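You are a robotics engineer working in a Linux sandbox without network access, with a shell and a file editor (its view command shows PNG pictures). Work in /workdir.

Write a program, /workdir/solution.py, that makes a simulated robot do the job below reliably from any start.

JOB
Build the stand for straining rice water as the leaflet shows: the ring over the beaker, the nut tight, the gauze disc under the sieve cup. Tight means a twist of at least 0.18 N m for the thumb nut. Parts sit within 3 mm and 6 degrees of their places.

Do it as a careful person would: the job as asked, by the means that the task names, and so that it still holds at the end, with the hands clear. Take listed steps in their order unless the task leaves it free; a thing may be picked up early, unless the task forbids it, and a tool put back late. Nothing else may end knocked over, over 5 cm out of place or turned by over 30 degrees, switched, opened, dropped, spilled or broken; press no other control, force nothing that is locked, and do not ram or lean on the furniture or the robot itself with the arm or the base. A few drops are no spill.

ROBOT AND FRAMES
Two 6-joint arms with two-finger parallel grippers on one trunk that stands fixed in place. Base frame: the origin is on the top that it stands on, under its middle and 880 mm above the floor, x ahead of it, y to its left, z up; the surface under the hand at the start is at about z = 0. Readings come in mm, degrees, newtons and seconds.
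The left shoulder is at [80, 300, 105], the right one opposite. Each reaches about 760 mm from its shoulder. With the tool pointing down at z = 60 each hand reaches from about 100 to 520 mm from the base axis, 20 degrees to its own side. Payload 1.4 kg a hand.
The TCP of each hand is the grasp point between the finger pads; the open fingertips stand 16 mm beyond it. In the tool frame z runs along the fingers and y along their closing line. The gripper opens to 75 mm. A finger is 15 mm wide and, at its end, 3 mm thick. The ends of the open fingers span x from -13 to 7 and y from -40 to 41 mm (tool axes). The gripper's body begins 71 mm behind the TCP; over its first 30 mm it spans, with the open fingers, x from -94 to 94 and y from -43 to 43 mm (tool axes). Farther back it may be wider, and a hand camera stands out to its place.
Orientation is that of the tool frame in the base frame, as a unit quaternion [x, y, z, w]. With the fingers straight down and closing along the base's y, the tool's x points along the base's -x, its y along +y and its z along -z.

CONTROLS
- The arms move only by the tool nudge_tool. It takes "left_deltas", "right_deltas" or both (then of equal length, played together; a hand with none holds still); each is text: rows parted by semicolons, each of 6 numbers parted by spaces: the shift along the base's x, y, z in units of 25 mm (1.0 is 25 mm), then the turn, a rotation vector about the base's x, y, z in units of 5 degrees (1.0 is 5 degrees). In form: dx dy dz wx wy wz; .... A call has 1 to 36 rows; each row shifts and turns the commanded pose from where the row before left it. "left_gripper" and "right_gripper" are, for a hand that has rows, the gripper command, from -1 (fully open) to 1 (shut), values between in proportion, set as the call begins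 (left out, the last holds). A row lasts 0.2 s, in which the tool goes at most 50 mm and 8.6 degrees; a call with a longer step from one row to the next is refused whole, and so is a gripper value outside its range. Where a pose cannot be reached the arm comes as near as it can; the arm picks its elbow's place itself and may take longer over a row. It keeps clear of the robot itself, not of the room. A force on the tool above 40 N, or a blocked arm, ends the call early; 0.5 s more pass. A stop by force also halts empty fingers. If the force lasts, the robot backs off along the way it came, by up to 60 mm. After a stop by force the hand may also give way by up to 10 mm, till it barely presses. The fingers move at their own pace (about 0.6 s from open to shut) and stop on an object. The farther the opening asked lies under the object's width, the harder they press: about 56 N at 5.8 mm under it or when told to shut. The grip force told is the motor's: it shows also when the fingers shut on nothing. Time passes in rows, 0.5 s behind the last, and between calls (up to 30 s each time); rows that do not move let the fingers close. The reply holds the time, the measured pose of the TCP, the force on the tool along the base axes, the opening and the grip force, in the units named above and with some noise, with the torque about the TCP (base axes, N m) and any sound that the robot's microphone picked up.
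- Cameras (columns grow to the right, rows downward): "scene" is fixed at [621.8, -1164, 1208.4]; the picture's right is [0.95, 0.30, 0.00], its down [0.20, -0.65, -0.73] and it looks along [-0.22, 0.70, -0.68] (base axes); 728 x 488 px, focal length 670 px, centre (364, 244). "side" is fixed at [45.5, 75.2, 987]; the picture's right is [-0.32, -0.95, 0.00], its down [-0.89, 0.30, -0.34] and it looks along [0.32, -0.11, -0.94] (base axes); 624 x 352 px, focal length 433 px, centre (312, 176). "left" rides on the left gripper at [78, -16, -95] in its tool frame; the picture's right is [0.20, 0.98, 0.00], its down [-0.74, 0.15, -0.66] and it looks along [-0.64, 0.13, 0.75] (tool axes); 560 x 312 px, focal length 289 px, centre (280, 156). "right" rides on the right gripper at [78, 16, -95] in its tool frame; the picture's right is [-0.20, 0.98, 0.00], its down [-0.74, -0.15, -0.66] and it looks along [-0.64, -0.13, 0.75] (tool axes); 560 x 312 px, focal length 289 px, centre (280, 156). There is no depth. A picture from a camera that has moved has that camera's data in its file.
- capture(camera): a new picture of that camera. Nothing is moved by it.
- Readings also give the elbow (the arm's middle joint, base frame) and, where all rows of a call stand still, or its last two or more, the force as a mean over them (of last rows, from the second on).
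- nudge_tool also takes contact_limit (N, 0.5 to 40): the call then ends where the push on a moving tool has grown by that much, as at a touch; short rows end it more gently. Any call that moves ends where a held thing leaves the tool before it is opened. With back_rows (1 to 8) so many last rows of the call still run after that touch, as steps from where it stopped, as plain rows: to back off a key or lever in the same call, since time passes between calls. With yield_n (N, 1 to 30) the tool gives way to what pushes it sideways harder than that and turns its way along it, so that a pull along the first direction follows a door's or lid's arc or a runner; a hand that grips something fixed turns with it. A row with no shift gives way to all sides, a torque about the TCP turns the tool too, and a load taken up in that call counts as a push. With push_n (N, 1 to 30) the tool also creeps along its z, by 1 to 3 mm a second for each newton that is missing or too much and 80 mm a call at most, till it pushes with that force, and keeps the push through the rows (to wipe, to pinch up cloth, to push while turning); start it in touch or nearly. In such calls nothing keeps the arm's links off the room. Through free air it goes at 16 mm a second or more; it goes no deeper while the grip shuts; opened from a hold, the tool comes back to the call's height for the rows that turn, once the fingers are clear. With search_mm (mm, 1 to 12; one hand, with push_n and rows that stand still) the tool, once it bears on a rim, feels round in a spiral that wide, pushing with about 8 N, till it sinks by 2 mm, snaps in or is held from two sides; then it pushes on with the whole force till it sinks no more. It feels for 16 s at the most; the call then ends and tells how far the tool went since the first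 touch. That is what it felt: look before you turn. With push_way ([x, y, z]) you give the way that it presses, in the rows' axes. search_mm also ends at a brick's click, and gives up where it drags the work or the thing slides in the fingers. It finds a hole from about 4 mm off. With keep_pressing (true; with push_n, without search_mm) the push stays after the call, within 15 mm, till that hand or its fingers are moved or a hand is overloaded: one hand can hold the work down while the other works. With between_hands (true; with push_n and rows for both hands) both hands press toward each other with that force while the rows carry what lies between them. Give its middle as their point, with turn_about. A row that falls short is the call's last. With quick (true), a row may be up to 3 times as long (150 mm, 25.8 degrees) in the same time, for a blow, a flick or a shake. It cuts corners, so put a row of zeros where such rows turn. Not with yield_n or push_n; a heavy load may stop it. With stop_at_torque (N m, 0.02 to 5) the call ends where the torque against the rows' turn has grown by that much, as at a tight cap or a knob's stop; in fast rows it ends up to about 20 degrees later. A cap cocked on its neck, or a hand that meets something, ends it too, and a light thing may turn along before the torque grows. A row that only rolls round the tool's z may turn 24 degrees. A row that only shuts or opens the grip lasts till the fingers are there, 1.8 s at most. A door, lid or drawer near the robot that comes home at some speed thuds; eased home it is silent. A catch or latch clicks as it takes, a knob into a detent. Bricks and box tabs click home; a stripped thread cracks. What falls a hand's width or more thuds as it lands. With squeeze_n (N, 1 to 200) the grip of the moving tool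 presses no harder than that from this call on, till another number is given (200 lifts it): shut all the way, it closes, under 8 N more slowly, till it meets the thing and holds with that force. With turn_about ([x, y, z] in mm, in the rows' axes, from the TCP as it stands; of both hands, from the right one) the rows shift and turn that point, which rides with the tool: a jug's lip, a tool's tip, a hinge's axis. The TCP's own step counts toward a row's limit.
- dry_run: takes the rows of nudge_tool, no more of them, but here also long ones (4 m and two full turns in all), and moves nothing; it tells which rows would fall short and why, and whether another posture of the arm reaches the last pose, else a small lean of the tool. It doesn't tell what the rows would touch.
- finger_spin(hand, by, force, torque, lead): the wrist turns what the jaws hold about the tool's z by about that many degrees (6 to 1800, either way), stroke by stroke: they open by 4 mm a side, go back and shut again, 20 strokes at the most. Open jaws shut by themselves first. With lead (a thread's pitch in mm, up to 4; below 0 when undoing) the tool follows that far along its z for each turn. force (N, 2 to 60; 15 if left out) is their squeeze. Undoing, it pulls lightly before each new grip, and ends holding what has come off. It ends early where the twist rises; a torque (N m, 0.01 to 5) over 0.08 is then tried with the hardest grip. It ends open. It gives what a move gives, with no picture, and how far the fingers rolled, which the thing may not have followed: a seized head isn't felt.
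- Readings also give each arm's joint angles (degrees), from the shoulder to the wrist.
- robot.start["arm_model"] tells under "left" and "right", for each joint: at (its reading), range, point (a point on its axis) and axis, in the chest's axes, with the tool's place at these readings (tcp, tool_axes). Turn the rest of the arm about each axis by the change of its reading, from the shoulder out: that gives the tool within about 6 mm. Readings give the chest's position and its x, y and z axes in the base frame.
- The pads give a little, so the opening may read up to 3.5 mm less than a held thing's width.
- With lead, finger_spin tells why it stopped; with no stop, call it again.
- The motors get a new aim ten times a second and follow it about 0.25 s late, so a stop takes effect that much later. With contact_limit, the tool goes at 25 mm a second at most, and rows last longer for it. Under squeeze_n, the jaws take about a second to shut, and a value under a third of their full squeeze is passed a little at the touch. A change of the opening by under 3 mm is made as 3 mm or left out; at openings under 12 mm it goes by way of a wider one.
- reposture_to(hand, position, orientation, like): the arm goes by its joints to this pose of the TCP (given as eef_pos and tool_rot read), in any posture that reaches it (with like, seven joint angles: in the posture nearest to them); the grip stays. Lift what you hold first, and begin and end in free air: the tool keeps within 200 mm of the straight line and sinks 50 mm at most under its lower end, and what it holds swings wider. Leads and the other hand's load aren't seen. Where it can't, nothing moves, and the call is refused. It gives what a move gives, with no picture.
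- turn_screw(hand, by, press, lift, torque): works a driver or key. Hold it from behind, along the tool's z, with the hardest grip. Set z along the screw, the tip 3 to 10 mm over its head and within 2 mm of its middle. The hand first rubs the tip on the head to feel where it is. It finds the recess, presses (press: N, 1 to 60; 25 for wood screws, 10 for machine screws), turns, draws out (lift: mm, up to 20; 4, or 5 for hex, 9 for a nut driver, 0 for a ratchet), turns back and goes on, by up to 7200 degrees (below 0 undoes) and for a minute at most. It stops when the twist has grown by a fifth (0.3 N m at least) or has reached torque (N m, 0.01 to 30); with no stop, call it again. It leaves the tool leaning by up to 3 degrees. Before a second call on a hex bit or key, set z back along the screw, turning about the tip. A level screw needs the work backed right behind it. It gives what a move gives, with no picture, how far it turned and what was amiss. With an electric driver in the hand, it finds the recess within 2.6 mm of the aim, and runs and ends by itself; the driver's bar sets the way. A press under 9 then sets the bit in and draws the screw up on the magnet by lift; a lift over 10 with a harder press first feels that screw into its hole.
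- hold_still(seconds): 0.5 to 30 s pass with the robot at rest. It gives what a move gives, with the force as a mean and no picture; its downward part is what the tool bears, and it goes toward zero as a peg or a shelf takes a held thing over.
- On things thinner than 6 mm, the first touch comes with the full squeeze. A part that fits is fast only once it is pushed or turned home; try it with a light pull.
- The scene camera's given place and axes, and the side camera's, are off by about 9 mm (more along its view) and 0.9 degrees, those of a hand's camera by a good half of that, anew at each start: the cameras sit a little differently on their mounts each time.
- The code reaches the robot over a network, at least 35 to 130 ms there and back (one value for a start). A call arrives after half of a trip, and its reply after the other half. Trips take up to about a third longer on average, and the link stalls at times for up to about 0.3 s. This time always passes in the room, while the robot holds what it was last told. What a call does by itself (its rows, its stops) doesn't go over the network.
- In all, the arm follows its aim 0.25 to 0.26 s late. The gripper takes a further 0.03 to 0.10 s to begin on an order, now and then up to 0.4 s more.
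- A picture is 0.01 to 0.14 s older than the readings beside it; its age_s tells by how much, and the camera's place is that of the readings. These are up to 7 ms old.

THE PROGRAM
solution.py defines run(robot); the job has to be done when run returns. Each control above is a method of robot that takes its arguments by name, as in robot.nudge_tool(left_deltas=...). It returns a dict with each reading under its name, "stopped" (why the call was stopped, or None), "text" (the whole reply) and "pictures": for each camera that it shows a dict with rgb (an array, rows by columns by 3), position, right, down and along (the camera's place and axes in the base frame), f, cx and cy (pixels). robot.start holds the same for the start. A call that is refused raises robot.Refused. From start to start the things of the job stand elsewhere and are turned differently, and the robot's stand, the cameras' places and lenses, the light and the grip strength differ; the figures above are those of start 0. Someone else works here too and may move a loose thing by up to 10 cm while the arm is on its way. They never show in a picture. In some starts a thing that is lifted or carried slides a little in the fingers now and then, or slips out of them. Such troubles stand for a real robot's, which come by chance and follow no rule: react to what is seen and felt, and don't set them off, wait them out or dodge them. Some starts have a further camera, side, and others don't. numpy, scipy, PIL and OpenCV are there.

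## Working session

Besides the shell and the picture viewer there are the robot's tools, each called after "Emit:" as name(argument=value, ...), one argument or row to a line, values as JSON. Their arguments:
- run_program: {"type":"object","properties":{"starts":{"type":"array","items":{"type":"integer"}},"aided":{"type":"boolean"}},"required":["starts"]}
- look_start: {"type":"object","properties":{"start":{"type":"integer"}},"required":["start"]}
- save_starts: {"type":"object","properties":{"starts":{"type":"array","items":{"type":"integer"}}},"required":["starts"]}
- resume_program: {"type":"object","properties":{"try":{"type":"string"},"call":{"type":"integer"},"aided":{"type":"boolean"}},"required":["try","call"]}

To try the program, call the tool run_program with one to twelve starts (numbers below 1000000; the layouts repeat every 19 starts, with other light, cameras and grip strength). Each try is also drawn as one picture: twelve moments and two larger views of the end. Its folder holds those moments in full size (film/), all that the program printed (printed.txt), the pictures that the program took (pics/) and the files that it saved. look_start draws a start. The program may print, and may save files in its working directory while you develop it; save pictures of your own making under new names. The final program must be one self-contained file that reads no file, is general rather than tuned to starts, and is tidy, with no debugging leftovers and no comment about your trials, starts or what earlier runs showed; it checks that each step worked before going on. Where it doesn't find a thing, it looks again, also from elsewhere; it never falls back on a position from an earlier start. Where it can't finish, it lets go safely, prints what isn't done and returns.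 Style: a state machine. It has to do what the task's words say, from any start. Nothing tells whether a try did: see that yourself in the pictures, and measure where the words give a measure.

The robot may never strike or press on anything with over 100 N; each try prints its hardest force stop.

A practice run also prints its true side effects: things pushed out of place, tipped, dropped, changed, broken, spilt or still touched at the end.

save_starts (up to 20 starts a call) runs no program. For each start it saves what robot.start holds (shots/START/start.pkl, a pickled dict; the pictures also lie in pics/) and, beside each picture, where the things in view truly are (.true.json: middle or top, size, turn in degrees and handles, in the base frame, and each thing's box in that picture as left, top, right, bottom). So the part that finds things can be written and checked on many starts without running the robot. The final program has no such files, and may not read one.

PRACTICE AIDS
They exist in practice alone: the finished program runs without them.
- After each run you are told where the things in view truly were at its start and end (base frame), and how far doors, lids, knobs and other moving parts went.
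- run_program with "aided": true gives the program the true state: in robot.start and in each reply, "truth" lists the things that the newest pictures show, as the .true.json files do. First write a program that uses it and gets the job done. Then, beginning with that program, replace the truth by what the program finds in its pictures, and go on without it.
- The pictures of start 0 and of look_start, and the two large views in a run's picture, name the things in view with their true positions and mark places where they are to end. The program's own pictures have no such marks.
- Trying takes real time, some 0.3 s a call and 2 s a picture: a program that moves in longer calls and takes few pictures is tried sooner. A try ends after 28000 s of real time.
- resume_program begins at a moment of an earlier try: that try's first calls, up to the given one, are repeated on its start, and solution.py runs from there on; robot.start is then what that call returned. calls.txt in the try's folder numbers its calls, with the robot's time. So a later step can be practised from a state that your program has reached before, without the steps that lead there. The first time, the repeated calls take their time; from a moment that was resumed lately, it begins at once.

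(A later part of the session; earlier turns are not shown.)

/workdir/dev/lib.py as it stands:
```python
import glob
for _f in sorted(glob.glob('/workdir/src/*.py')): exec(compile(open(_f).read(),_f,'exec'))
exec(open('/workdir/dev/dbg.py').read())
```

```bash
cd /workdir; cat src/20_things.py; ls runs 2>/dev/null | tail -3; python3 dev/show.py 025_start30 167r 194r 217l; ls; 
```

```text
# ------------------------------------------------------------------------------------------------------ things

BOARD_HALF, BOARD_TOP, BOARD_COLOUR = (150, 210), 12, np.array([.87, 1, 1.11])
UPRIGHT, ON_SIDE, INVERTED = turn([0, 0, 0]), turn([0, 90, 0]), turn([0, 180, 0])
BEARINGS = np.arange(0, 360, 15)


@dataclass(eq=False)
class Grip:
    """A family of ways to hold a part, in the part's frame."""
    point: tuple            # between the pads; turns with the bearing about the part's axis
    bite: float             # how far the fingertips reach beyond that point
    width: float
    opening: float
    bearings: object
    pitches: object
    cost: float = 0

    def hold(self, yaw, pitch):
        return pose(place(yawed(yaw), self.point), aim(yaw, pitch)) @ pose((.5, 0, self.bite - FINGERTIP))


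@dataclass
class Thing:
    mesh: Mesh
    colour: str
    bulk: list              # solids for collision checks
    home: object = None     # where the board holds it
    lines: object = None    # printed lines (starts, ends) by which a clear thing is seen

    def facing(self, eye, outward=-1):
        """Which of the printed lines are seen squarely enough to show, and face the eye by at least so much."""
        sights = unit(eye - self.lines[0])
        return (abs(sights[:, 2]) < .85) & ((sights * unit(self.lines[0] * [1, 1, 0])).sum(1) >= outward)


@dataclass
class Part(Thing):
    base: str = ''          # the thing that it is put on
    seat: tuple = ()        # its place on that thing
    headings: object = ()   # the ways that it may be turned there; none for a round part
    key: float = 0          # the level of the part that meets the guide of its place
    entry: float = 0        # height over its place at which it does so
    stages: tuple = ()      # heights over its place at which it is lined up; it comes in at the first
    draw: float = 25        # how far it is lifted straight from where it lies
    slack: float = 1        # sideways error that its guide takes up with ease
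    push: float = 5         # N
    squeeze: float = 30     # N
    threaded: bool = False
    grips: tuple = ()
    rests: tuple = ()       # (axes, height of its origin) of the ways it can lie on a flat top

    def turnable(self, lie):
        """Whether it matters how the part is turned when it lies so."""
        return len(self.headings) > 0 or abs(lie[2, 2]) < .9


def hoops(*rings):
    starts = [circle(radius, z, 48) for radius, z in rings]
    return np.array([np.vstack(starts), np.vstack([np.roll(ring, -1, 0) for ring in starts])])


FIXTURES = {
    'board': Thing(Mesh(box(-150, 150, -210, 210, 0, 12)), 'slate', [Block((-150, -210, 0), (150, 210, 12))], pose()),
    'foot': Thing(
        Mesh(slab((-45, 45, -75, 75, 0), (-45, 45, -75, 75, 12.6), (-43.6, 43.6, -73.6, 73.6, 14)),
             lathe([(19, 14), (18, 14), (18, 56), (13.4, 56), (11.4, 53), (11.4, 14)], (0, 46), 4),
             lathe([(34, 14), (33, 14), (33, 22), (28.75, 22), (26.75, 19), (26.75, 14), (26, 14)], (0, -28))),
        'crimson', [Block((-45, -75, 0), (45, 75, 14)), Block((-18, 28, 0), (18, 64, 56)), rod(33, 0, 22, (0, -28))],
        pose((20, 0, 12))),
    'holder': Thing(Mesh(lathe([(20, 0), (20, 22), (12, 22), (12, 0)], sides=4)), 'wood',
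                    [Block((-20, -20, 0), (20, 20, 22))], pose((118, 40, 12))),
    'tripod': Thing(Mesh(lathe([(31, 47), (39, 47), (39, 58), (31, 58), (31, 47)])), 'wood',
                    [rod(40, 0, 58)], pose((105, 155, 12))),
    'peg': Thing(Mesh(lathe([(0, 0), (2.5, 0), (2.5, 7), (0, 7)], sides=12)), 'wood', [rod(4, 0, 7)],
                 pose((118, -45, 12))),
    'bars': Thing(Mesh(box(-11, 11, 38, 46, 0, 8), box(-37, 37, -42, -34, 0, 8)), 'wood',
                  [Block((-11, 38, 0), (11, 46, 8)), Block((-37, -42, 0), (37, -34, 8))], pose((-100, 0, 12))),
}

# Room kept free for what stands round the board: low things left and right, a shelf, the leaflet.
SURROUNDINGS = [
    (Block((-230, -520, 0), (200, -300, 95)), pose()),
    (Block((-50, -520, 0), (200, -226, 95)), pose()),
    (Block((-190, 208, 0), (0, 440, 24)), pose()),
    (Block((-150, 390, 215), (300, 700, 700)), pose()),
    (Block((0, -500, 0), (200, 500, 320)), pose((176, 0, 0), turn(28 * Y))),
]

PARTS = {
    'post': Part(
        Mesh(lathe([(0, 0), (11, 0), (11, 127), (6.75, 127), (6.75, 144), (5.5, 146), (0, 146)], sides=4),
             lathe([(2.8, 146), (2.8, 158), (0, 158)], sides=16)),
        'brown', [Block((-11, -11, 0), (11, 11, 127)), rod(8, 127, 146), rod(3, 146, 158)], pose((118, 40, 12)),
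        base='foot', seat=(0, 46, 14), headings=range(0, 360, 90), entry=42, stages=(66, 48),
        draw=40, slack=1, push=8, squeeze=45,
        grips=(Grip((0, 0, 100), 16, 22, 56, range(0, 360, 90), range(10, 70, 5)),),
        rests=((UPRIGHT, 0), (ON_SIDE, 11))),
    'beaker': Part(
        Mesh(lathe([(0, 0), (25.7, 0), (28.5, 85), (27.3, 85), (24.5, 3), (0, 3)])), 'line', [rod(28.5, 0, 85)],
        lines=hoops((26.25, 16.25), (26.75, 32.25), (27.25, 48.25), (27.75, 64.25)),
        base='foot', seat=(0, -28, 14), entry=8, stages=(32, 14), draw=30, slack=1.2, push=3, squeeze=15,
        grips=(Grip((0, 0, 62), 13, 55, 75, BEARINGS, range(10, 95, 5)),
               Grip((0, 0, 50), 13, 54, 75, BEARINGS, [*range(-115, -40, 10), *range(95, 120, 10)], 1)),
        rests=((UPRIGHT, 0), (turn([0, 88.1, 0]), 25.7))),
    'ring': Part(
        Mesh(lathe([(7, 0), (14, 0), (14, 20), (7, 20), (7, 0)], sides=4), box(-9, 9, -37.5, -13.5, 0, 10),
             lathe([(30.7, 0), (39, 0), (39, 10), (32.7, 10), (30.7, 8), (30.7, 0)], (0, -74))),
        'pale', [Block((-14, -14, 0), (14, 14, 20)), Block((-9, -40, 0), (9, 0, 10)),
                 Tube((30.7, 39), (0, 10), (0, -74))], pose((-100, 49.5, 20)),
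        base='post', seat=(0, 0, 127), headings=(0,), entry=19, stages=(50, 38, 24),
        draw=30, slack=.6, push=6, squeeze=50,
        grips=(Grip((0, 0, 17.5), 4, 28, 48, (0, 180), range(0, 60, 5)),
               Grip((0, 0, 11), 8, 28, 50, (90, 270), range(0, 60, 5))),
        rests=((UPRIGHT, 0),)),
    'nut': Part(
        Mesh(lathe([(3, 8), (3, 0), (9.7, 0), (9.7, 4), (13, 4), (13.8, 5), (13.8, 15), (13, 16), (3, 16), (3, 8)])),
        'gold', [rod(14, 0, 16)],
        base='post', seat=(0, 0, 147), entry=11, stages=(32, 16), slack=.5, push=3, squeeze=30, threaded=True,
        grips=(Grip((0, 0, 11), 5, 28, 48, BEARINGS, range(0, 95, 5)),
               Grip((0, 0, 10), 4, 28, 48, BEARINGS, [*range(-75, -40, 5), *range(105, 140, 5)], 1)),
        rests=((UPRIGHT, 0), (ON_SIDE, 13.8), (INVERTED, 16))),
    'cone': Part(
        Mesh(lathe([(0, 0), (5, 0), (6, 18), (30, 48), (30, 56), (38.8, 56), (38.8, 92), (37, 92), (37, 58.5),
                    (31, 58.5), (29, 50), (0, 20)])),
        'green', [Tube((37, 38.8), (56, 92)), rod(38.8, 56, 58.5), rod(30, 36, 56), rod(14, 0, 36)],
        pose((105, 155, 14)),
        base='ring', seat=(0, -74, -46), key=48, entry=8, stages=(72, 30, 14),
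        draw=70, slack=1.2, push=3, squeeze=25,
        grips=tuple(Grip((0, side * 37.7, 84), 9, 2, 26, BEARINGS, range(10, 65, 5)) for side in (1, -1)),
        rests=((INVERTED, 92),)),
    'disc': Part(
        Mesh(lathe([(0, 0), (34.4, 0), (34.4, 4.7), (28.8, 4.7), (28.8, 1), (6, 1), (6, 18), (0, 18)])),
        'pale', [rod(34.4, 0, 4.5), rod(6, 0, 18)],
        base='cone', seat=(0, 0, 58.5), entry=33.5, stages=(54, 39), slack=1.2, push=1.5, squeeze=25,
        grips=(Grip((0, 0, 13.5), 5, 12, 30, BEARINGS, range(0, 50, 5)),),
        rests=((UPRIGHT, 0),)),
    'cup': Part(
        Mesh(lathe([(0, 0), (33, 0), (36, 4), (36, 12), (41.3, 12), (41.3, 34), (38.8, 34), (38.8, 14.25),
                    (31.5, 14.25), (31.5, 2), (0, 2)]),
             loft([[(85.5, 5.4, z), (76, 10.5, z), (40, 10.5, z), (40, -10.5, z), (76, -10.5, z), (85.5, -5.4, z)]
                   for z in (25.5, 30.8)])),
        'yellow', [Tube((38.8, 41.3), (12, 34)), rod(38, 0, 14.3), Block((40, -10.5, 25), (85.5, 10.5, 31))],
        base='cone', seat=(0, 0, 80), headings=(-90,), entry=12, stages=(34, 17),
        slack=1, push=4, squeeze=35,
        grips=tuple(Grip((0, side * 39.9, 27), 8, 2.5, 26, BEARINGS, range(0, 65, 5)) for side in (1, -1)),
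        rests=((UPRIGHT, 0),)),
    'lid': Part(
        Mesh(lathe([(0, 0), (35, 0), (38, 3), (38, 7), (43, 7), (43, 10.7), (7.9, 12.7), (7.9, 31), (0, 31)])),
        'brown', [rod(43, 0, 12.7), rod(7.9, 0, 31)],
        base='cup', seat=(0, 0, 27), entry=7, stages=(28, 12), slack=1, push=4, squeeze=30,
        grips=(Grip((0, 0, 24), 8, 16, 40, BEARINGS, range(0, 65, 5)),),
        rests=((UPRIGHT, 0),)),
}
THINGS = {**FIXTURES, **PARTS}
CUP_BODY = Mesh(lathe([(0, 0), (37, 0), (43, 12), (43, 35), (0, 35)], sides=24))


def over_board(points, margin=0):
    return (abs(points[..., :2]) < np.add(BOARD_HALF, margin)).all(-1)


# ----------------------------------------------------------------------------------------------------- gripper

FINGERTIP = 16
# sections of a finger: z, least and greatest x, inner and outer y from the pad
FINGER = np.array([(-63, -93, 7, 4.3, 24.3), (-56, -90, 7, 3.8, 23), (-50, -65, 7.2, 3.4, 21.4),
                   (-12.7, -27, 7, 0, 6.4), (FINGERTIP, -5, 4.7, 0, 3.2)])
ROLL_AXIS = -43.5
PALM = Mesh(box(-92, 4, -44, 44, -86, -64), lathe([(0, -190), (30, -190), (30, -86), (0, -86)], (ROLL_AXIS, 0), 12))
# spheres (x, y, z, radius) round the gripper's body and the camera with its bracket
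PALM_BALLS = np.vstack([grid(np.linspace(-86, -2, 7), np.linspace(-38, 38, 6), [-72], [10]),
                        grid((-80, -8), (-30, 0, 30), [-88], [16]), grid([ROLL_AXIS], [0], (-115, -145, -175), [42]),
                        [(10, 0, -120, 28), (45, 0, -115, 30), (84, 0, -104, 40)]])
SPARE = .2      # share of their radii that the spheres can do without at a pinch


@functools.lru_cache(None)
def finger_mesh(opening):
    half = opening / 2
    return Mesh(slab(*[(x0, x1, half + y0, half + y1, z) for z, x0, x1, y0, y1 in FINGER]),
                slab(*[(x0, x1, -half - y1, -half - y0, z) for z, x0, x1, y0, y1 in FINGER]))


def finger_points(*openings):
    points = []
    for opening, z in itertools.product(openings, (-56, -47, -34, -22, -12, -3, 4, 10, FINGERTIP)):
        x0, x1, y0, y1 = (np.interp(z, FINGER[:, 0], FINGER[:, i]) for i in range(1, 5))
        points += [(x, side * (opening / 2 + y), z) for side in (1, -1)
                   for x, y in ((x0, y0), (x1, y0), (x0, y1), (x1, y1), ((x0 + x1) / 2, y1))]
    return np.array(points)
025_start27
025_start29
025_start30
L
S
build.py
dev
pics
runs
shots
solution.py
src
start0
tools_sum.py
v
```

View /workdir/v/a.png

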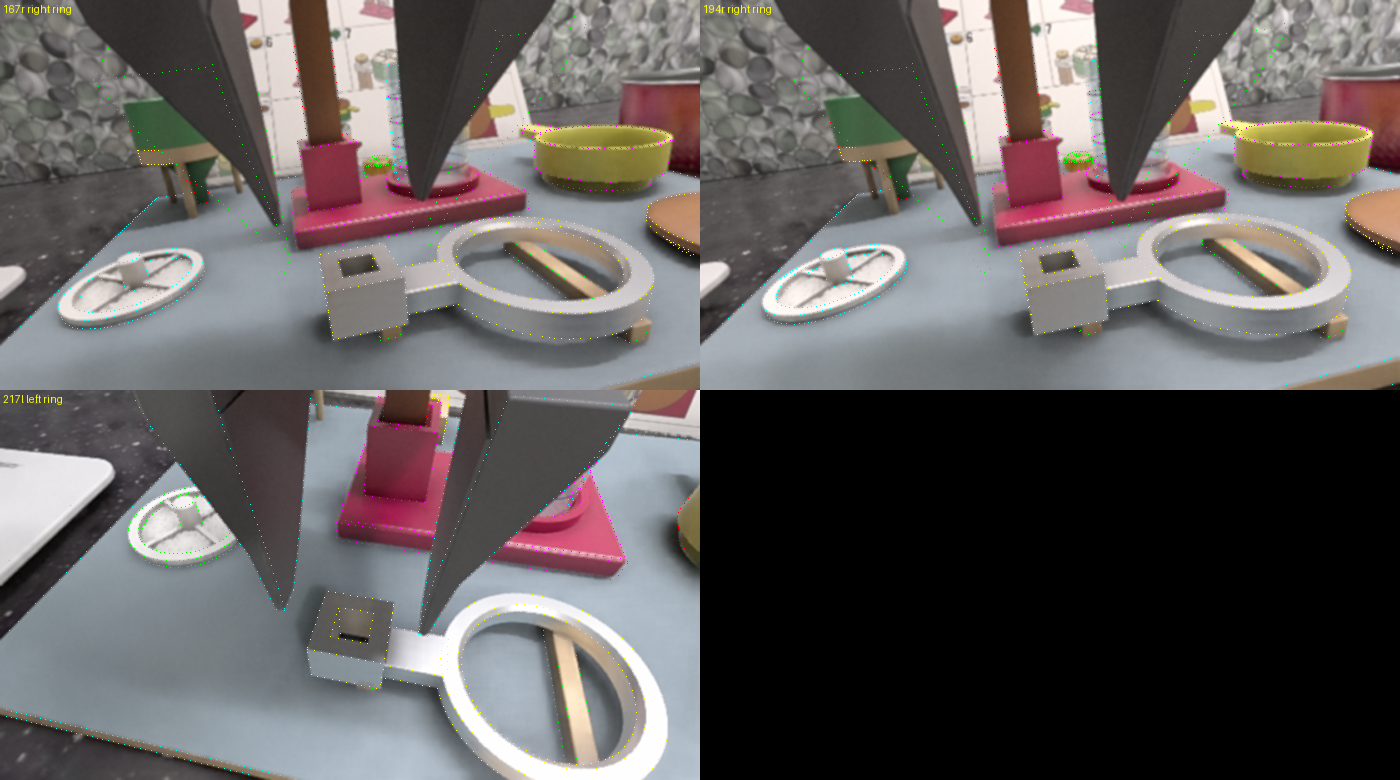

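```bash
cd /workdir; cat src/40_view.py src/45_eyes.py
```

```text
# ---------------------------------------------------------------------------------------------------- pictures

# hue, its spread, and the saturations between which a pixel comes to count as that colour
HUES = {'crimson': (345, 12, .3, .45), 'green': (132, 20, .25, .4), 'yellow': (57, 9, .28, .42),
        'brown': (23, 8, .28, .42), 'gold': (41, 9, .38, .52), 'wood': (32, 9, .18, .3), 'slate': (208, 20, .08, .15)}


class View:
    """One picture, with its camera's pose in the board's frame."""

    def __init__(self, picture, balance=(1, 1, 1)):
        self.raw = cv2.GaussianBlur(picture['rgb'].astype(np.float32), (0, 0), .6)
        self.size = np.array(self.raw.shape[1::-1])
        self.focal, self.centre = picture['f'], np.array([picture['cx'], picture['cy']]) - .5
        frame = np.array([picture['right'], picture['down'], picture['along']]).T
        self.pose = pose(picture['position'], Rotation.from_matrix(frame).as_matrix())
        self.balance(balance)

    def balance(self, gains):
        self.image, self.tints = self.raw * np.float32(gains), {}
        self.hsv = cv2.cvtColor(self.image / 255, cv2.COLOR_RGB2HSV)

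    def tint(self, colour):
        """How well each pixel fits a colour, from 0 to 1."""
        if colour not in self.tints:
            hue, saturation, value = cv2.split(self.hsv)
            if colour in HUES:
                middle, spread, low, high = HUES[colour]
                fit = ramp(abs(wrap(hue - middle)), 2.2 * spread, spread) * ramp(saturation, low, high)
                fit *= ramp(value, .18, .28) if colour == 'slate' else ramp(value, .05, .1)
            elif colour == 'pale':
                fit = ramp(saturation, .2, .12) * (1 - self.tint('slate')) * ramp(value, .22, .36)
            elif colour == 'clear':
                fit = np.full_like(value, .6)
            elif colour == 'dark':
                fit = ramp(saturation, .35, .2) * ramp(value, .55, .35)
            else:
                blue = self.image[..., 2] - self.image[..., 0]
                dent = cv2.morphologyEx(self.image[..., 0], cv2.MORPH_BLACKHAT, np.ones((5, 5), np.uint8))
                fit = ramp(dent / (self.image[..., 0] + dent + 15), .025, .11) * ramp(blue / (value * 255 + 10), .1, .25)
            self.tints[colour] = fit.astype(np.float32)
        return self.tints[colour]

    def local(self, points):
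        return (points - origin(self.pose)) @ axes(self.pose)

    def pixels(self, points):
        local = self.local(points)
        return local[..., :2] / np.maximum(local[..., 2:], 1e-3) * self.focal + self.centre

    def holds(self, pixels, margin=3):
        return ((pixels > margin) & (pixels < self.size - 1 - margin)).all(-1)

    def sample(self, image, pixels):
        maps = np.clip(pixels, -9, 9999).astype(np.float32)
        return cv2.remap(image, maps[..., 0], maps[..., 1], cv2.INTER_LINEAR, borderMode=cv2.BORDER_REPLICATE)

    def enlarge(self, values):
        """Picture of the values of every fourth pixel."""
        return np.float32(values).reshape(self.size[1] // 4, -1).repeat(4, 0).repeat(4, 1)

    def may_show(self, mesh, T):
        local = self.local(place(T, mesh.centre))
        slope = self.size / 2 / self.focal
        return ((abs(local[:2]) - slope * local[2]) / np.hypot(1, slope) < mesh.radius).all()

    def depths(self, bodies, pixels):
        """Depth of the nearest of the bodies (mesh, pose) at each pixel."""
        rays = np.c_[(pixels - self.centre) / self.focal, np.ones(len(pixels))]
        nearest = np.full(len(rays), np.inf)
        for mesh, T in bodies:
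            if not self.may_show(mesh, T):
                continue
            M = inverse(self.pose) @ T
            quads, normals = place(M, mesh.corners)[mesh.quads], mesh.normals @ axes(M).T
            offsets = (normals * place(M, mesh.middles)).sum(1)
            front = (offsets < 0) & (quads[..., 2].max(1) > 5)
            if not front.any():
                continue
            quads, normals, offsets = quads[front], normals[front], offsets[front]
            flat = quads[..., :2] / np.maximum(quads[..., 2:], 1e-3)
            low, high = flat.min(1), flat.max(1)
            near = np.flatnonzero(((rays[:, :2] >= low.min(0)) & (rays[:, :2] <= high.max(0))).all(1))
            u, v = rays[near, :1], rays[near, 1:2]
            i, j = np.nonzero((u >= low[:, 0]) & (u <= high[:, 0]) & (v >= low[:, 1]) & (v <= high[:, 1]))
            i = near[i]
            inside = ((np.cross(quads, np.roll(quads, -1, 1))[j] * rays[i, None]).sum(2) <= 1e-9).all(1)
            i, j = i[inside], j[inside]
            np.minimum.at(nearest, i, offsets[j] / np.minimum((normals[j] * rays[i]).sum(1), -1e-9))
        return nearest

    def trace(self, starts, ends, outer, bodies, spacing):
        """Evenly spaced visible points on edges: their places, pixels, picture normals and silhouette flags."""
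        reach = norm((starts + ends) / 2 - origin(self.pose))
        lengths = np.minimum(norm(self.pixels(starts) - self.pixels(ends)),
                             1.5 * self.focal * norm(starts - ends) / reach)
        total = np.r_[0, np.cumsum(lengths)]
        marks = np.arange(spacing / 2, total[-1], spacing)
        edge = np.searchsorted(total, marks) - 1
        along = (ends - starts)[edge]
        points = starts[edge] + along * ((marks - total[edge]) / lengths[edge])[:, None]
        pixels, depth = self.pixels(points), self.local(points)[:, 2]
        normals = unit(self.pixels(points + 1e-3 * along) - pixels)[:, ::-1] * [1, -1]
        keep = np.flatnonzero((depth > 20) & self.holds(pixels))
        probes = pixels[keep] + .15 * normals[keep] * outer[edge[keep], None]
        keep = keep[self.depths(bodies, probes) > depth[keep] - 1]
        return points[keep], pixels[keep], normals[keep], outer[edge[keep]]

    def profiles(self, image, pixels, normals, offsets):
        tangents = normals[:, ::-1] * [-1, 1]
        lines = pixels[:, None] + offsets[:, None] * normals[:, None]
        return sum(self.sample(image, lines + shift * tangents[:, None]) for shift in (-1.2, 0, 1.2)) / 3

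    def matches(self, pixels, normals, outer, colour, reach):
        """Offsets along the normals at which the picture shows a fitting edge or line, and their weights."""
        offsets = np.arange(-reach - 3, reach + 3.1, .5)
        if colour == 'line':
            red = self.profiles(self.image[..., 0], pixels, normals, offsets)
            strength = np.minimum(red[:, :-8], red[:, 8:]) - red[:, 4:-4]
            strength = 200 * np.maximum(strength, 0) / (red[:, 4:-4] + 40)
            weight = self.profiles(self.tint('line'), pixels, normals, offsets)[:, 4:-4] * .8 + .2
        else:
            rgb = self.profiles(self.image, pixels, normals, offsets)
            strength = norm(rgb[:, 5:-3] - rgb[:, 3:-5])
            tint = self.profiles(self.tint(colour), pixels, normals, offsets)
            inside, outside = tint[:, :-8], tint[:, 8:]
            weight = np.where(outer[:, None], (.25 + .75 * inside) * (1 - .4 * outside),
                              .1 + .6 * np.maximum(inside, outside))
        left, middle, right = strength[:, :-2], strength[:, 1:-1], strength[:, 2:]
        shift = .25 * (left - right) / np.minimum(left - 2 * middle + right, -1e-6)
        score = ((middle > left) & (middle >= right)) * weight[:, 1:-1] * middle ** 2 / (middle ** 2 + 64)
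        best = np.argsort(-score, 1)[:, :int(min(8, 2 + reach / 4))]
        return np.take_along_axis(offsets[5:-5] + np.clip(shift, -1, 1), best, 1), np.take_along_axis(score, best, 1)

    def slopes(self, points, normals):
        """How far the points move along their picture normals for a twist of their body."""
        local = self.local(points)
        push = np.c_[normals, -(normals * local[:, :2]).sum(1) / local[:, 2]] * (self.focal / local[:, 2:])
        push = push @ axes(self.pose).T
        return np.c_[push, np.cross(points, push)]


def robust_fit(slopes, offsets, weights, mean, starts, scales, gain=.15):
    """Linear fit to ambiguous matches under a unit normal prior, from many starts: solution and information."""
    size = len(mean)
    x = mean + np.random.default_rng(0).normal(size=(starts, size))
    x[0] = 0
    products = (slopes[:, :, None] * slopes[:, None]).reshape(len(slopes), -1)
    for scale in scales:
        misses = offsets - (x @ slopes.T)[..., None]
        fits = weights * np.exp(-.5 * (misses / scale) ** 2)
        total = fits.sum(2)
        trust = total / (total + .2) * gain / scale ** 2
        pull = (trust * (fits * misses).sum(2) / (total + 1e-9)) @ slopes + mean - x
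        information = (trust @ products).reshape(-1, size, size) + np.eye(size)
        x = x + np.linalg.solve(information, pull[..., None])[..., 0]
    misses = offsets - (x @ slopes.T)[..., None]
    fits = (weights * np.exp(-.5 * (misses / max(scales[-1], 1)) ** 2)).max(2)
    best = np.argmax(2 * gain * fits.sum(1) - .5 * ((x - mean) ** 2).sum(1))
    return x[best], information[best]


class Eyes:
    """Takes pictures with the hand cameras and brings the belief into line with them."""

    def __init__(self, robot, arms, belief):
        self.robot, self.arms, self.belief = robot, arms, belief
        self.gains = {hand: np.ones(3) for hand in HANDS}
        self.views = {}
        self.loose = set(PARTS)

    def capture(self, hand):
        view = View(self.robot.capture(camera=hand)['pictures'][hand], self.gains[hand])
        self.belief.drift(hand)
        self.views[hand] = view
        return view

    def meshes(self, clear=False):
        """All that hides other things, by name, with its pose; if asked, also what only veils them."""
        found = {name: [(thing.mesh, self.belief.pose(name))] for name, thing in THINGS.items()
                 if name in self.belief and (clear or thing.lines is None)}
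        for hand, arm in self.arms.items():
            tool = self.belief.pose(hand)
            found[hand] = [(finger_mesh(round(arm.width)), tool), (PALM, tool)]
        return found

    def measure(self, hands, names, spacing):
        """For each camera and body: outline points, and their sensitivity to the belief's variables."""
        meshes = self.meshes()
        bodies = sum(meshes.values(), [])
        traces = []
        for hand in hands:
            view = self.views[hand]
            view.pose, camera = self.belief.camera(hand)
            for name in names:
                T, body = self.belief.body(name)
                thing = THINGS.get(name) or Thing(meshes[name][0][0], 'dark', [])
                if not view.may_show(thing.mesh, T):
                    continue
                eye = place(inverse(T), origin(view.pose))
                edges = [(*thing.mesh.outline(eye), thing.colour if thing.lines is None else 'clear')]
                if thing.lines is not None:
                    starts, ends = thing.lines[:, thing.facing(eye)]
                    edges.append((starts, ends, np.zeros(len(starts), bool), thing.colour))
                span = thing.mesh.radius * view.focal / norm(thing.mesh.centre - eye)
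                for starts, ends, outer, colour in edges:
                    step = spacing * np.clip(span / 50, .5, 1.5) * (1.5 if colour == 'clear' else 1)
                    points, pixels, normals, outer = view.trace(place(T, starts), place(T, ends), outer, bodies, step)
                    if len(points):
                        slopes = view.slopes(points, normals) @ (body - camera)
                        traces.append((view, (pixels, normals, outer, colour), slopes))
        return traces

    def fit(self, hands, names, most=48):
        """Iterated Kalman update from the outlines of the named bodies; gives how well they match, from 0 to 1."""
        belief = self.belief
        spreads, directions = np.linalg.eigh(belief.covariance)
        root = directions * np.sqrt(np.maximum(spreads, 0))
        total, reach, rounds = np.zeros(belief.size), None, 2
        while rounds:
            traces = self.measure(hands, names, 4 if reach and reach < 10 else 7)
            if sum(len(slopes) for _, _, slopes in traces) < 8:
                return 0
            slopes = np.vstack([slopes for _, _, slopes in traces]) @ root
            reach = reach or int(np.clip(3.5 * np.percentile(norm(slopes), 90), 4, most))
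            offsets, weights = map(np.vstack, zip(*[view.matches(*trace, reach) for view, trace, _ in traces]))
            strengths, basis = np.linalg.eigh(slopes.T @ slopes)
            basis = basis[:, strengths > min(.1, strengths[-1] / 2)]
            scales = np.maximum(reach * np.array([.27, .18, .13, .09, .06]), .8)
            step, information = robust_fit(slopes @ basis, offsets, weights, -total @ basis,
                                           1 if reach <= 4 else min(reach ** 2 // 5 + 5, 300), scales)
            total += basis @ step
            belief.shift(root @ basis @ step)
            rounds -= reach <= 4
            reach = max(reach // 3, 4)
        shrink = root @ basis
        belief.covariance = belief.covariance - shrink @ (np.eye(len(step)) - np.linalg.inv(information)) @ shrink.T
        misses = offsets - (slopes @ basis @ step)[:, None]
        return (weights * np.exp(-.5 * misses ** 2)).max(1).mean()

    def agreement(self, hands, name, least=.2):
        """Share of the visible surface of a part that shows its colour; None where too little of it is in view."""
        part, T = PARTS[name], self.belief.pose(name)
        points = place(T, part.mesh.samples if part.lines is None else part.lines[0])
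        others = sum((bodies for other, bodies in self.meshes(True).items() if other != name), [])
        shares = []
        for hand in hands:
            view = self.views[hand]
            view.pose = self.belief.camera(hand)[0]
            pixels, tint = view.pixels(points), view.tint(part.colour)
            visible = view.holds(pixels) & (view.depths(others, pixels) > view.local(points)[:, 2] - 1)
            share = view.sample(tint, pixels[None])[0]
            if part.lines is not None:
                visible &= part.facing(place(inverse(T), origin(view.pose)), 0)
                share -= view.sample(tint, view.pixels(points + np.outer([-5, 5], T[:3, 2])[:, None])).mean(0)
            shares += list(share[visible])
        return np.mean(shares) if len(shares) > least * len(points) / (1 if part.lines is None else 2) else None

    def set_balance(self, hand):
        """Takes out the camera's colour cast, by the colour of the board."""
        view = self.views[hand]
        view.pose = self.belief.camera(hand)[0]
        points = grid(range(-140, 141, 10), range(-200, 201, 10), [BOARD_TOP])
        pixels = view.pixels(points)
        free = view.holds(pixels) & (view.depths(sum(self.meshes().values(), []), pixels) > view.local(points)[:, 2] - 1)
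        if free.sum() > 100:
            colours = view.sample(view.raw, pixels[None])[0][free] + 1
            self.gains[hand] = np.clip(BOARD_COLOUR / np.median(colours / colours[:, 1:2], 0), .8, 1.25)
            view.balance(self.gains[hand])

    def find_board(self, hand, reach):
        """Finds the board in a camera's newest picture, so far from where it is expected, first by its colours."""
        view, belief = self.views[hand], self.belief
        self.fit([hand], [hand])
        before, expected = belief.save(), origin(inverse(belief.values['base']))
        belief.reset('base', pose(), np.zeros(6))
        view.pose = belief.camera(hand)[0]
        shifts = np.arange(-reach, reach + 1, 12)
        boards = grid(shifts, shifts, [0], range(-10, 11, 5))
        boards = yawed(boards[:, 3], boards[:, :3] + expected)
        patches = [('slate', .5, grid((-135, -70, 70, 135), (-195, -90, 90, 195), [BOARD_TOP])),
                   ('slate', -.5, grid((-175, 175), (-140, 0, 140), [0])),
                   ('crimson', 1, place(FIXTURES['foot'].home, FIXTURES['foot'].mesh.samples[:32])),
                   ('green', .5, place(PARTS['cone'].home, PARTS['cone'].mesh.samples[:16])),
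                   ('brown', .3, place(PARTS['post'].home, PARTS['post'].mesh.samples[:16]))]
        scores, fits = 0, []
        for colour, weight, points in patches:
            pixels = view.pixels(place(boards, points))
            scores += weight * (view.sample(view.tint(colour), pixels) * view.holds(pixels)).mean(1)
        landmarks = [name for name, thing in THINGS.items() if thing.home is not None]
        for _ in range(6):
            board = boards[np.argmax(scores)]
            scores[norm(origin(boards) - origin(board)) < reach / 4] = -1
            belief.reset('base', inverse(board), [20, 20, 2, .1, .1, 3])
            with belief.supposing({name: PARTS[name].home for name in landmarks if name in PARTS}):
                self.fit([hand], landmarks, 60)
                self.set_balance(hand)
                fits.append((self.fit([hand], landmarks), belief.camera(hand)[0], self.gains[hand]))
            belief.restore(before)
        match, camera, self.gains[hand] = max(fits, key=lambda fit: fit[0])
        view.balance(self.gains[hand])
        if match < .35:
            return False
        belief.observe(hand, camera)
        self.fit([hand], list(FIXTURES))
        return True

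    def guesses(self, hands, name, near):
        """For each way that a loose part can lie, the poses at which its colour is best matched."""
        part, meshes = PARTS[name], self.meshes()
        spots = grid(np.arange(-300, 180, 4), np.arange(-280, 300, 4), [0])
        spots = spots if near is None else spots[norm(spots[:, :2] - near[:2]) < 130]
        spots[:, 2] = BOARD_TOP * over_board(spots)
        spots[FIXTURES['foot'].bulk[0].distance(place(inverse(FIXTURES['foot'].home), spots)) <= 0, 2] += 14
        spots = spots[FIXTURES['holder'].bulk[0].distance(spots - origin(FIXTURES['holder'].home)) > 3]
        maps, likely = [], np.zeros(len(spots), bool)
        for hand in hands:
            view = self.views[hand]
            view.pose = self.belief.camera(hand)[0]
            coarse = grid(range(2, view.size[1], 4), range(2, view.size[0], 4))[:, ::-1]
            depth, tint = np.full(len(coarse), 9999.), view.tint(part.colour)
            for other, bodies in meshes.items():
                if other not in (name, 'board'):
                    depths = view.depths(bodies, coarse)
                    depth = np.minimum(depth, depths)
                    if other in HANDS or THINGS[other].colour == part.colour:
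                        tint = tint * (1 - cv2.dilate(view.enlarge(np.isfinite(depths)), np.ones((5, 5))))
            if part.lines is not None:
                tint = cv2.GaussianBlur(cv2.dilate(tint, np.ones((3, 3))), (0, 0), 1)
            maps.append((view, tint, view.enlarge(depth)))
            pixels = view.pixels(spots + np.outer([min(part.mesh.centre[2], 20), part.mesh.centre[2] * 1.6], Z)[:, None])
            haze = cv2.blur(tint, (int(part.mesh.radius),) * 2)
            likely |= (view.holds(pixels, -15) & (view.sample(haze, pixels) > .06)).any(0)
        spots, guesses = spots[likely], []
        for lie, height in part.rests if len(spots) else ():
            found = []
            for yaw in BEARINGS if part.turnable(lie) else [0]:
                T = yawed(yaw) @ pose((0, 0, height), lie)
                T[:2, 3] -= place(T, part.mesh.centre)[:2]
                inner = place(T, part.mesh.samples[:48] if part.lines is None else part.lines[0][::3])
                ways = unit(circle(1, 0))
                halo = ways * ((place(T, part.mesh.corners) @ ways.T).max(0) + 9)[:, None] + Z * inner[:, 2].mean()
                scores = self.coverage(maps, spots, inner) - .6 * self.coverage(maps, spots, halo)
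                for _ in range(1 if part.turnable(lie) else 4):
                    best = np.argmax(scores)
                    found.append((scores[best], pose(spots[best]) @ T))
                    scores[norm(spots - spots[best]) < (25 if part.lines is None else 7)] = -1
            found.sort(key=lambda guess: -guess[0])
            guesses += [T for score, T in found[:4 if part.mesh.radius > 30 else 24] if score > max(.1, found[0][0] / 2)]
        return guesses

    @staticmethod
    def coverage(maps, spots, points):
        hits, seen = 0, len(points) / 4
        points = spots[:, None] + points
        for view, tint, depth in maps:
            pixels = view.pixels(points)
            visible = view.holds(pixels) & (view.sample(depth, pixels) > view.local(points)[..., 2] - 10)
            hits, seen = hits + (view.sample(tint, pixels) * visible).sum(1), seen + visible.sum(1)
        return hits / seen

    def rate(self, hands, name):
        """Fits a part and tells how sure that is; from 1 on it counts as seen."""
        match, share = self.fit(hands, [name]), self.agreement(hands, name)
        least = {'pale': (.3, .25), 'line': (.245, .25), 'gold': (.3, .3)}.get(PARTS[name].colour, (.33, .5))
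        return 0 if share is None else min(match / least[0], 1.5 * share / least[1]) * min(share / least[1], 1)

    def adopt(self, hands, name, trials, least=1):
        """Tries poses for a part, each with a spread and a favour, and keeps the one that explains most, if any fits."""
        belief, top = self.belief, 0
        before = best = belief.save()
        for T, spread, favour in trials:
            belief.restore(before)
            belief.reset(name, T, spread)
            rating = self.rate(hands, name)
            if rating > max(least / favour, 1):
                length = sum(len(slopes) for _, _, slopes in self.measure(hands, [name], 4))
                score = rating * length ** .6 * favour * (1 if tilt(T) < 45 else .87)
                if score > top:
                    top, best = score, belief.save()
        belief.restore(best)
        return best is not before

    def search(self, hands, name, near=None, hints=(), least=1):
        """Looks for a part all over the newest pictures, or near a point."""
        part = PARTS[name]
        trials = [(T, [3, 3, 6, 6, 6, 8], 1.1) for T in hints]
        trials += [(part.home, [1.5, 1.5, .5, 1, 1, 3], 1.3)] * (part.home is not None)
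        for rank, T in enumerate(self.guesses(hands, name, near)):
            trials.append((T, [4, 4, .4, .4, .4, 8], 1))
            if hints and rank < 3:
                trials.append((raised(T, 4), [4, 4, 4, 12, 12, 8], .8))
            middle = place(T, part.mesh.centre)
            if tilt(T) < 45 and over_board(middle, part.mesh.radius) and not over_board(middle, -15):
                outward = np.sign(middle) * np.eye(3)[np.argmax(abs(middle[:2]) - BOARD_HALF)]
                leaning = pose((*origin(T)[:2], BOARD_TOP), turn(15 * np.cross(Z, outward)) @ axes(T))
                trials.append((leaning, [6, 6, 5, 8, 8, 8], .9))
        found = self.adopt(hands, name, trials, least)
        if found and name == 'cup':
            self.find_handle(hands)
        return found

    def doubt(self, hands, name):
        """Tries whether a part is better explained by lying in another way."""
        before, T = self.belief.save(), self.belief.pose(name)
        self.search(hands, name, origin(T), [T], 1.25)
        if tilt(inverse(T) @ self.belief.pose(name)) < 10:
            self.belief.restore(before)

    def find_handle(self, hands):
        """Turns the cup's model where its handle fits the yellow round the cup clearly better another way."""
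        T, angles = self.belief.pose('cup'), np.arange(0, 360, 4)
        points = place(T @ yawed(angles), grid(range(48, 82, 8), (-5, 5), [29])).reshape(-1, 3)
        others, votes = sum((bodies for name, bodies in self.meshes().items() if name != 'cup'), []), 0
        for hand in hands:
            view = self.views[hand]
            view.pose = self.belief.camera(hand)[0]
            pixels = view.pixels(points)
            free = view.holds(pixels) & (view.depths(others, pixels) > view.local(points)[:, 2])
            free &= np.isinf(view.depths([(CUP_BODY, T)], pixels))
            votes += (free * (2 * view.sample(view.tint('yellow'), pixels[None])[0] - 1)).reshape(len(angles), -1).mean(1)
        if votes.max() > votes[0] + .55:
            self.belief.values['cup'] = self.belief.values['cup'] @ yawed(angles[np.argmax(votes)])
            self.belief.widen('cup', 4 * np.r_[0, 0, 0, self.belief.values['cup'][:3, 2]])

    def track(self, hands, name, spreads):
        """Follows a known part, trying ever wider spreads; the belief changes only where it is seen."""
        belief, top = self.belief, .75
        before = best = belief.save()
        for spread in spreads:
            belief.restore(before)
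            belief.widen(name, spread)
            rating = self.rate(hands, name)
            if rating > top:
                top, best = rating * 1.15, belief.save()
            if rating > 1.3:
                break
        belief.restore(best)
        return best is not before

    def register(self, hand):
        """Fits a camera to all that stands free; where that goes badly, it tries with more doubt of the arm."""
        belief = self.belief
        names = [name for name in THINGS if name in belief and name not in belief.holders]
        before = belief.save()
        match = self.fit([hand], names)
        if match < .4:
            first = belief.save()
            belief.restore(before)
            belief.widen((hand, 'offset'), [.7, .5, .7, 1, 1, 1])
            if self.fit([hand], names, 60) < max(match + .1, .33):
                belief.restore(first)

    def look(self, hands, focus=None):
        """Takes pictures and updates the cameras and the parts.

        Tells whether the part in focus is seen, or None if its place is hidden.
        """
        belief = self.belief
        free = [name for name in PARTS if name in belief and name in self.loose and name not in belief.holders]
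        for name in free:
            belief.widen(name, [.2, .2, .05, .05, .05, .3])
        for hand in hands:
            self.capture(hand)
            self.register(hand)
        for name in free:
            share = self.agreement(hands, name, .6)
            if name != focus and share is not None and share < .1:
                self.search(hands, name, origin(belief.pose(name)), least=1.4)
        if 'cup' in belief and (self.agreement(hands, 'cup') or 0) > .5:
            self.find_handle(hands)
        if focus not in belief or self.agreement(hands, focus) is None:
            return None
        if focus in belief.holders:
            return self.track(hands, focus, ([.4, .4, .4, .7, .7, .7], [3, 1, 3, 3, 8, 3], [8, 2, 8, 6, 20, 6]))
        return self.track(hands, focus, ([.7, .7, .2, .3, .3, 1], [3, 3, 2, 3, 3, 5])) or self.search(hands, focus)
```

```bash
cd /workdir; sed -n 105,239p src/30_arm.py; ./L 025_start30 0 70 220 | grep -E "look|search|==|board" | head -50
```

```text
            tools = self.chain.tool(joints)
            for step, end in zip(gap(tools[:-1], tools[1:]) / [25, 25, 25, 5, 5, 5], joints[1:]):
                rows.append((' '.join(f'{value:.5f}' for value in step), end))
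            last = command
        return rows


# ------------------------------------------------------------------------------------------------------ belief

class Belief:
    """Gaussian estimate of the robot's place, the arms' and cameras' errors and the parts' poses.

    Each variable has six numbers. A pose comes with its sensitivity: its twist for a change of the variables.
    The pose of a held part is kept relative to the tool.
    """
    SLACK = np.array([.1, .15, .18, .25, .18, .12])

    def __init__(self, arms, start):
        self.arms = arms
        names = ['base', *itertools.product(HANDS, ('offset', 'slack', 'play', 'mount')), *PARTS]
        self.slots = {name: slice(6 * i, 6 * i + 6) for i, name in enumerate(names)}
        self.size = 6 * len(names)
        self.values, self.covariance, self.holders = {}, np.zeros((self.size, self.size)), {}
        self.seen_at = {hand: arm.reading for hand, arm in arms.items()}
        self.reset('base', pose((-360, 0, 0)), [150, 150, 2, .1, .1, 1.5])
        for hand, arm in arms.items():
            self.reset((hand, 'offset'), np.zeros(6), [1, 1, 1.5, 2.5, 2.5, 2.5])
            self.reset((hand, 'slack'), np.zeros(6), self.SLACK)
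            self.reset((hand, 'play'), PLAY.copy(), [.1, .06, .08, .15, .12, .1])
            mount = inverse(arm.pose) @ View(start['pictures'][hand]).pose
            self.reset((hand, 'mount'), mount, [4, 4, 5, .5, .5, .5])

    def __contains__(self, name):
        return name in self.values or name in FIXTURES

    def reset(self, name, value, spread):
        slot = self.slots[name]
        self.values[name], self.covariance[slot], self.covariance[:, slot] = value, 0, 0
        self.widen(name, spread)

    def widen(self, name, spread):
        self.covariance[self.slots[name], self.slots[name]] += np.diag(np.square(spread))

    def sway(self, names, pivot, spread):
        """Allows for parts to have turned together about a point."""
        modes = np.zeros((self.size, 3))
        for name in names:
            modes[self.slots[name]] = np.vstack([-skew(origin(self.values[name]) - pivot) * RAD, np.eye(3)])
        self.covariance += modes @ modes.T * spread ** 2

    def forget(self, name):
        self.reset(name, None, np.zeros(6))
        del self.values[name]
        self.holders.pop(name, None)

    def shift(self, step):
        for name, value in self.values.items():
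            part = step[self.slots[name]]
            self.values[name] = moved(value, part) if value.ndim == 2 else value + part

    def save(self):
        return dict(self.values), self.covariance.copy()

    def restore(self, saved):
        self.values, self.covariance = dict(saved[0]), saved[1].copy()

    @contextlib.contextmanager
    def supposing(self, poses):
        """Takes parts to stand at other poses for a while."""
        values, self.values = self.values, {**self.values, **dict(poses)}
        try:
            yield
        finally:
            self.values = values

    def drift(self, hand):
        """Lets the posture-bound share of an arm's error fade and renew as far as the arm has moved."""
        travel = abs(self.arms[hand].reading - self.seen_at[hand])
        self.seen_at[hand] = self.arms[hand].reading
        keep, slot = np.exp(-(travel + travel.max()) / 120), self.slots[hand, 'slack']
        self.values[hand, 'slack'] = self.values[hand, 'slack'] * keep
        self.covariance[slot] *= keep[:, None]
        self.covariance[:, slot] *= keep
        self.widen((hand, 'slack'), self.SLACK * np.sqrt(1 - keep ** 2) + .05 * ramp(travel, 0, .3))

    def bias(self, hand):
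        return self.values[hand, 'offset'] + self.values[hand, 'slack']

    def joints(self, hand):
        arm = self.arms[hand]
        return arm.reading + self.bias(hand) - self.values[hand, 'play'] * arm.preload()

    def link(self, name, parent=None):
        outer, sensitivity = parent or (np.eye(4), np.zeros((6, self.size)))
        T, own = outer @ self.values[name], np.zeros((6, self.size))
        R = axes(outer)
        own[:, self.slots[name]] = np.block([[R, skew(origin(T)) @ R * RAD], [np.zeros((3, 3)), R * RAD]])
        return T, sensitivity + own

    def tool(self, hand):
        arm, (base, sensitivity) = self.arms[hand], self.link('base')
        tool, J = arm.chain.jacobian(self.joints(hand), origin(inverse(base)))
        J = np.vstack([axes(base) @ J[:3], axes(base) @ J[3:] * RAD])
        for kind, factor in (('offset', 1), ('slack', 1), ('play', -arm.preload())):
            sensitivity[:, self.slots[hand, kind]] = J * factor
        return base @ tool, sensitivity

    def camera(self, hand):
        return self.link((hand, 'mount'), self.tool(hand))

    def observe(self, hand, T):
        """Kalman update from a rough pose of a camera."""
        camera, S = self.camera(hand)
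        H = np.vstack([S[:3] - skew(origin(camera)) @ S[3:], S[3:] / RAD])
        gain = np.linalg.solve(H @ self.covariance @ H.T + np.diag([9, 9, 9, .5, .5, .5]), H @ self.covariance).T
        self.shift(gain @ gap(camera, T))
        self.covariance = self.covariance - gain @ H @ self.covariance

    def body(self, name):
        if name in FIXTURES:
            return FIXTURES[name].home, np.zeros((6, self.size))
        if name in HANDS:
            return self.tool(name)
        return self.link(name, self.tool(self.holders[name]) if name in self.holders else None)

    def pose(self, name):
        return self.body(name)[0]

    def attach(self, name, hand):
        self.reset(name, inverse(self.pose(hand)) @ self.pose(name), [1.5, 1, 1.5, 2, 2, 2])
        self.holders[name] = hand

    def detach(self, name):
        self.reset(name, self.pose(name), [1.5, 1.5, 1.5, 2, 2, 2])
        del self.holders[name]
 0 == survey ['post'] t=0.0
 6 search post True [118 39.3 12.1 0.6 0.4 -0.7] TRUE [118 40 91] t0 y-90.0 err [0.5 -1.5 0.1] t1 | post=0.51(1.6) post=0.44(1.3) post=0.13(0.4) post=0.15(0.5) post=0.17(0.5) post=0.12(0.4)
 6 search beaker True [-131.6 141.4 12.9 -0.1 0 -2.8] TRUE [-130 141 55] t0 y-63.0 err [-1.7 0.5 0.4] t0 | beak=0.20(0.8) beak=0.20(0.5) beak=0.11(0.0) beak=0.15(0.0) beak=0.11(0.0) beak=0.13(0.0)
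 6 search ring True [-101.4 49.8 19.7 0.2 0 -0.2] TRUE [-100 0 30] t0 y-90.0 err [-1.5 0.3 -0.4] t0 | ring=0.40(1.3) ring=0.09(0.3) ring=0.09(0.3) ring=0.08(0.3) ring=0.09(0.3)
 6 search nut True [109.9 -11.3 28.1 0 -180 0] TRUE [108 -9 20] t0 y21.0 err [1.9 -2.3 0.1] t180 | nut=0.21(0.7) nut=0.26(0.9) nut=0.29(1.0) nut=0.30(1.0) nut=0.52(1.7) nut=0.16(0.0)
 6 search cone False | cone=0.70(0.0) cone=0.09(0.1) cone=0.05(0.1) cone=0.02(0.0) cone=0.02(0.0)
 6 search disc True [-31.9 161.7 12 0.1 0 0.4] TRUE [-31 162 21] t0 y150.0 err [-0.9 -0.3 0] t0 | disc=0.49(1.6) disc=0.12(0.4) disc=0.05(0.2) disc=0.33(1.1) disc=0.39(1.3)
 6 search cup True [12.4 -157.3 12.1 0.1 0 -0.1] TRUE [30 -152 29] t0 y0.0 err [4.5 -5.4 0.1] t0 | cup=0.58(1.8) cup=0.49(1.5) cup=0.48(1.5) cup=0.49(1.5)
 6 search lid True [-103.6 -141.5 11.7 -0.1 0 0.3] TRUE [-102 -141 28] t0 y101.0 err [-1.6 -0.5 -0.8] t0 | lid=0.41(1.2) lid=0.11(0.3) lid=0.09(0.3) lid=0.08(0.2)
 6 == seek ['post'] t=9.0
 9 look l None None | fix=0.44
 9 search cone True [105 154.8 14 -0.3 0 0] TRUE [105 155 60] t0 y-90.0 err [0 0.1 0] t0 | cone=0.66(2.0) cone=0.09(0.3) cone=0.11(0.3) cone=0.14(0.4) cone=0.08(0.3)
 9 == choose ['post'] t=37.0
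 9 == approach ['post'] t=37.0
 12 look l post True at [118.4 39.5 11.9 0.1 0.1 0.4] TRUE [118 40 91] t0 y-90.0 err [0.6 -0.7 -0.1] t0 | fix=0.35 fix=0.34 post=0.51(1.6)
 15 look l post True at [118.1 40 11.9 0.1 -0.1 1] TRUE [118 40 91] t0 y-90.0 err [0 -0.2 -0.1] t0 | fix=0.47 post=0.49(1.5)
 15 search post True [117.9 39.9 12.1 0.1 -0.1 1] TRUE [118 40 91] t0 y-90.0 err [-0.2 -0.3 0.1] t0 | post=0.34(1.0) post=0.26(0.8) post=0.32(1.0) post=0.41(1.2) post=0.32(1.0) post=0.28(0.8)
 15 == grasp ['post'] t=47.8
 20 look l post True at [118.5 40 11.9 0 -0.1 0.2] TRUE [118 40 91] t0 y-90.0 err [0.3 -0.1 -0.1] t0 | fix=0.52 post=0.46(1.4)
 23 == lift ['post'] t=58.1
 25 look l post True misfit [98.7 -4.3 24.5 -0.2 -0.7 -0.2] slip [1.9 -0.8 1.3 0.6 -0.4 0.1] TRUE [117 42 129] t0 y-90.0 err [0.7 0 0.5] t1 | fix=0.39 fix=0.41 post=0.50(1.5)
 25 == carry ['post'] t=60.5
 29 == align ['post'] t=71.8
 31 look rl post True misfit [-2.5 1.5 61.9 0.6 0.7 -0.1] slip [0.1 0.1 0 0.1 0 0.3] TRUE [18 47 167] t1 y-90.0 err [0.4 -0.3 -0.2] t1 | fix=0.17 fix=0.31 fix=0.54 post=0.47(1.4)
 39 look rl post True misfit [-0.4 -1.2 49 -0.1 0.4 -0.8] slip [0.3 0.1 -0.1 0.1 0.1 0.3] TRUE [20 45 154] t1 y-91.0 err [0.1 0 0] t0 | fix=0.16 fix=0.30 fix=0.57 post=0.47(1.4)
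 39 == insert ['post'] t=79.7
 51 search beaker False [-130.8 140.9 12.8 0 -0.1 -4] TRUE [-130 141 55] t0 y-63.0 err [-0.9 -0.1 0.3] t0 | beak=0.23(1.0) beak=0.25(1.0) beak=0.12(0.0) beak=0.13(0.0) beak=0.11(0.0) beak=0.14(0.0)
 51 look rl post True misfit [0.9 0 0.2 -0.2 -0.1 0] slip [0.3 0.2 -0.2 -0.1 0.1 0.2] TRUE [20 46 105] t1 y-90.0 err [0.7 0.3 0.2] t0 | post=0.45(1.4)
 51 == release ['post'] t=93.6
 55 == check ['post'] t=100.9
 57 search beaker False [-130.8 140.8 12.8 0 -0.1 -4] TRUE [-130 141 55] t0 y-63.0 err [-0.9 -0.2 0.3] t0 | beak=0.17(0.2) beak=0.17(0.7) beak=0.15(0.1) beak=0.13(0.1) beak=0.10(0.0) beak=0.14(0.0)
 57 look rl post True at [20.7 46 25.7 0.1 -0.1 -0.2] TRUE [20 46 105] t0 y-90.0 err [0.6 -0.2 -0.3] t0 | post=0.45(1.4)
 57 == advance ['post'] t=100.9
 61 == choose ['post'] t=117.2
 61 == approach ['beaker'] t=117.2
 64 look r beaker None at [-130.8 140.8 12.8 0 -0.1 -3.8] TRUE [-130 141 55] t0 y-63.0 err [-0.9 -0.2 0.3] t0 | fix=0.08 fix=0.09
 67 search disc False [-31.3 162 12.2 0 -0.1 0.3] TRUE [-31 162 21] t0 y149.0 err [-0.4 0.1 0.2] t0 | fix=0.06 fix=0.17 disc=0.33(1.1) disc=0.21(0.7) disc=0.23(0.8) disc=0.20(0.7)
 67 search beaker False [-130.8 140.7 12.8 0 -0.1 -3.3] TRUE [-130 141 55] t0 y-63.0 err [-0.9 -0.3 0.3] t0 | beak=0.11(0.4) beak=0.14(0.1) beak=0.12(0.0) beak=0.09(0.0) beak=0.08(0.0) beak=0.15(0.0)
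 67 look r beaker False at [-130.8 140.7 12.8 0 -0.1 -3.3] TRUE [-130 141 55] t0 y-63.0 err [-0.9 -0.3 0.3] t0 | 
 67 == choose ['beaker'] t=130.3
 67 == seek ['beaker'] t=130.3
```

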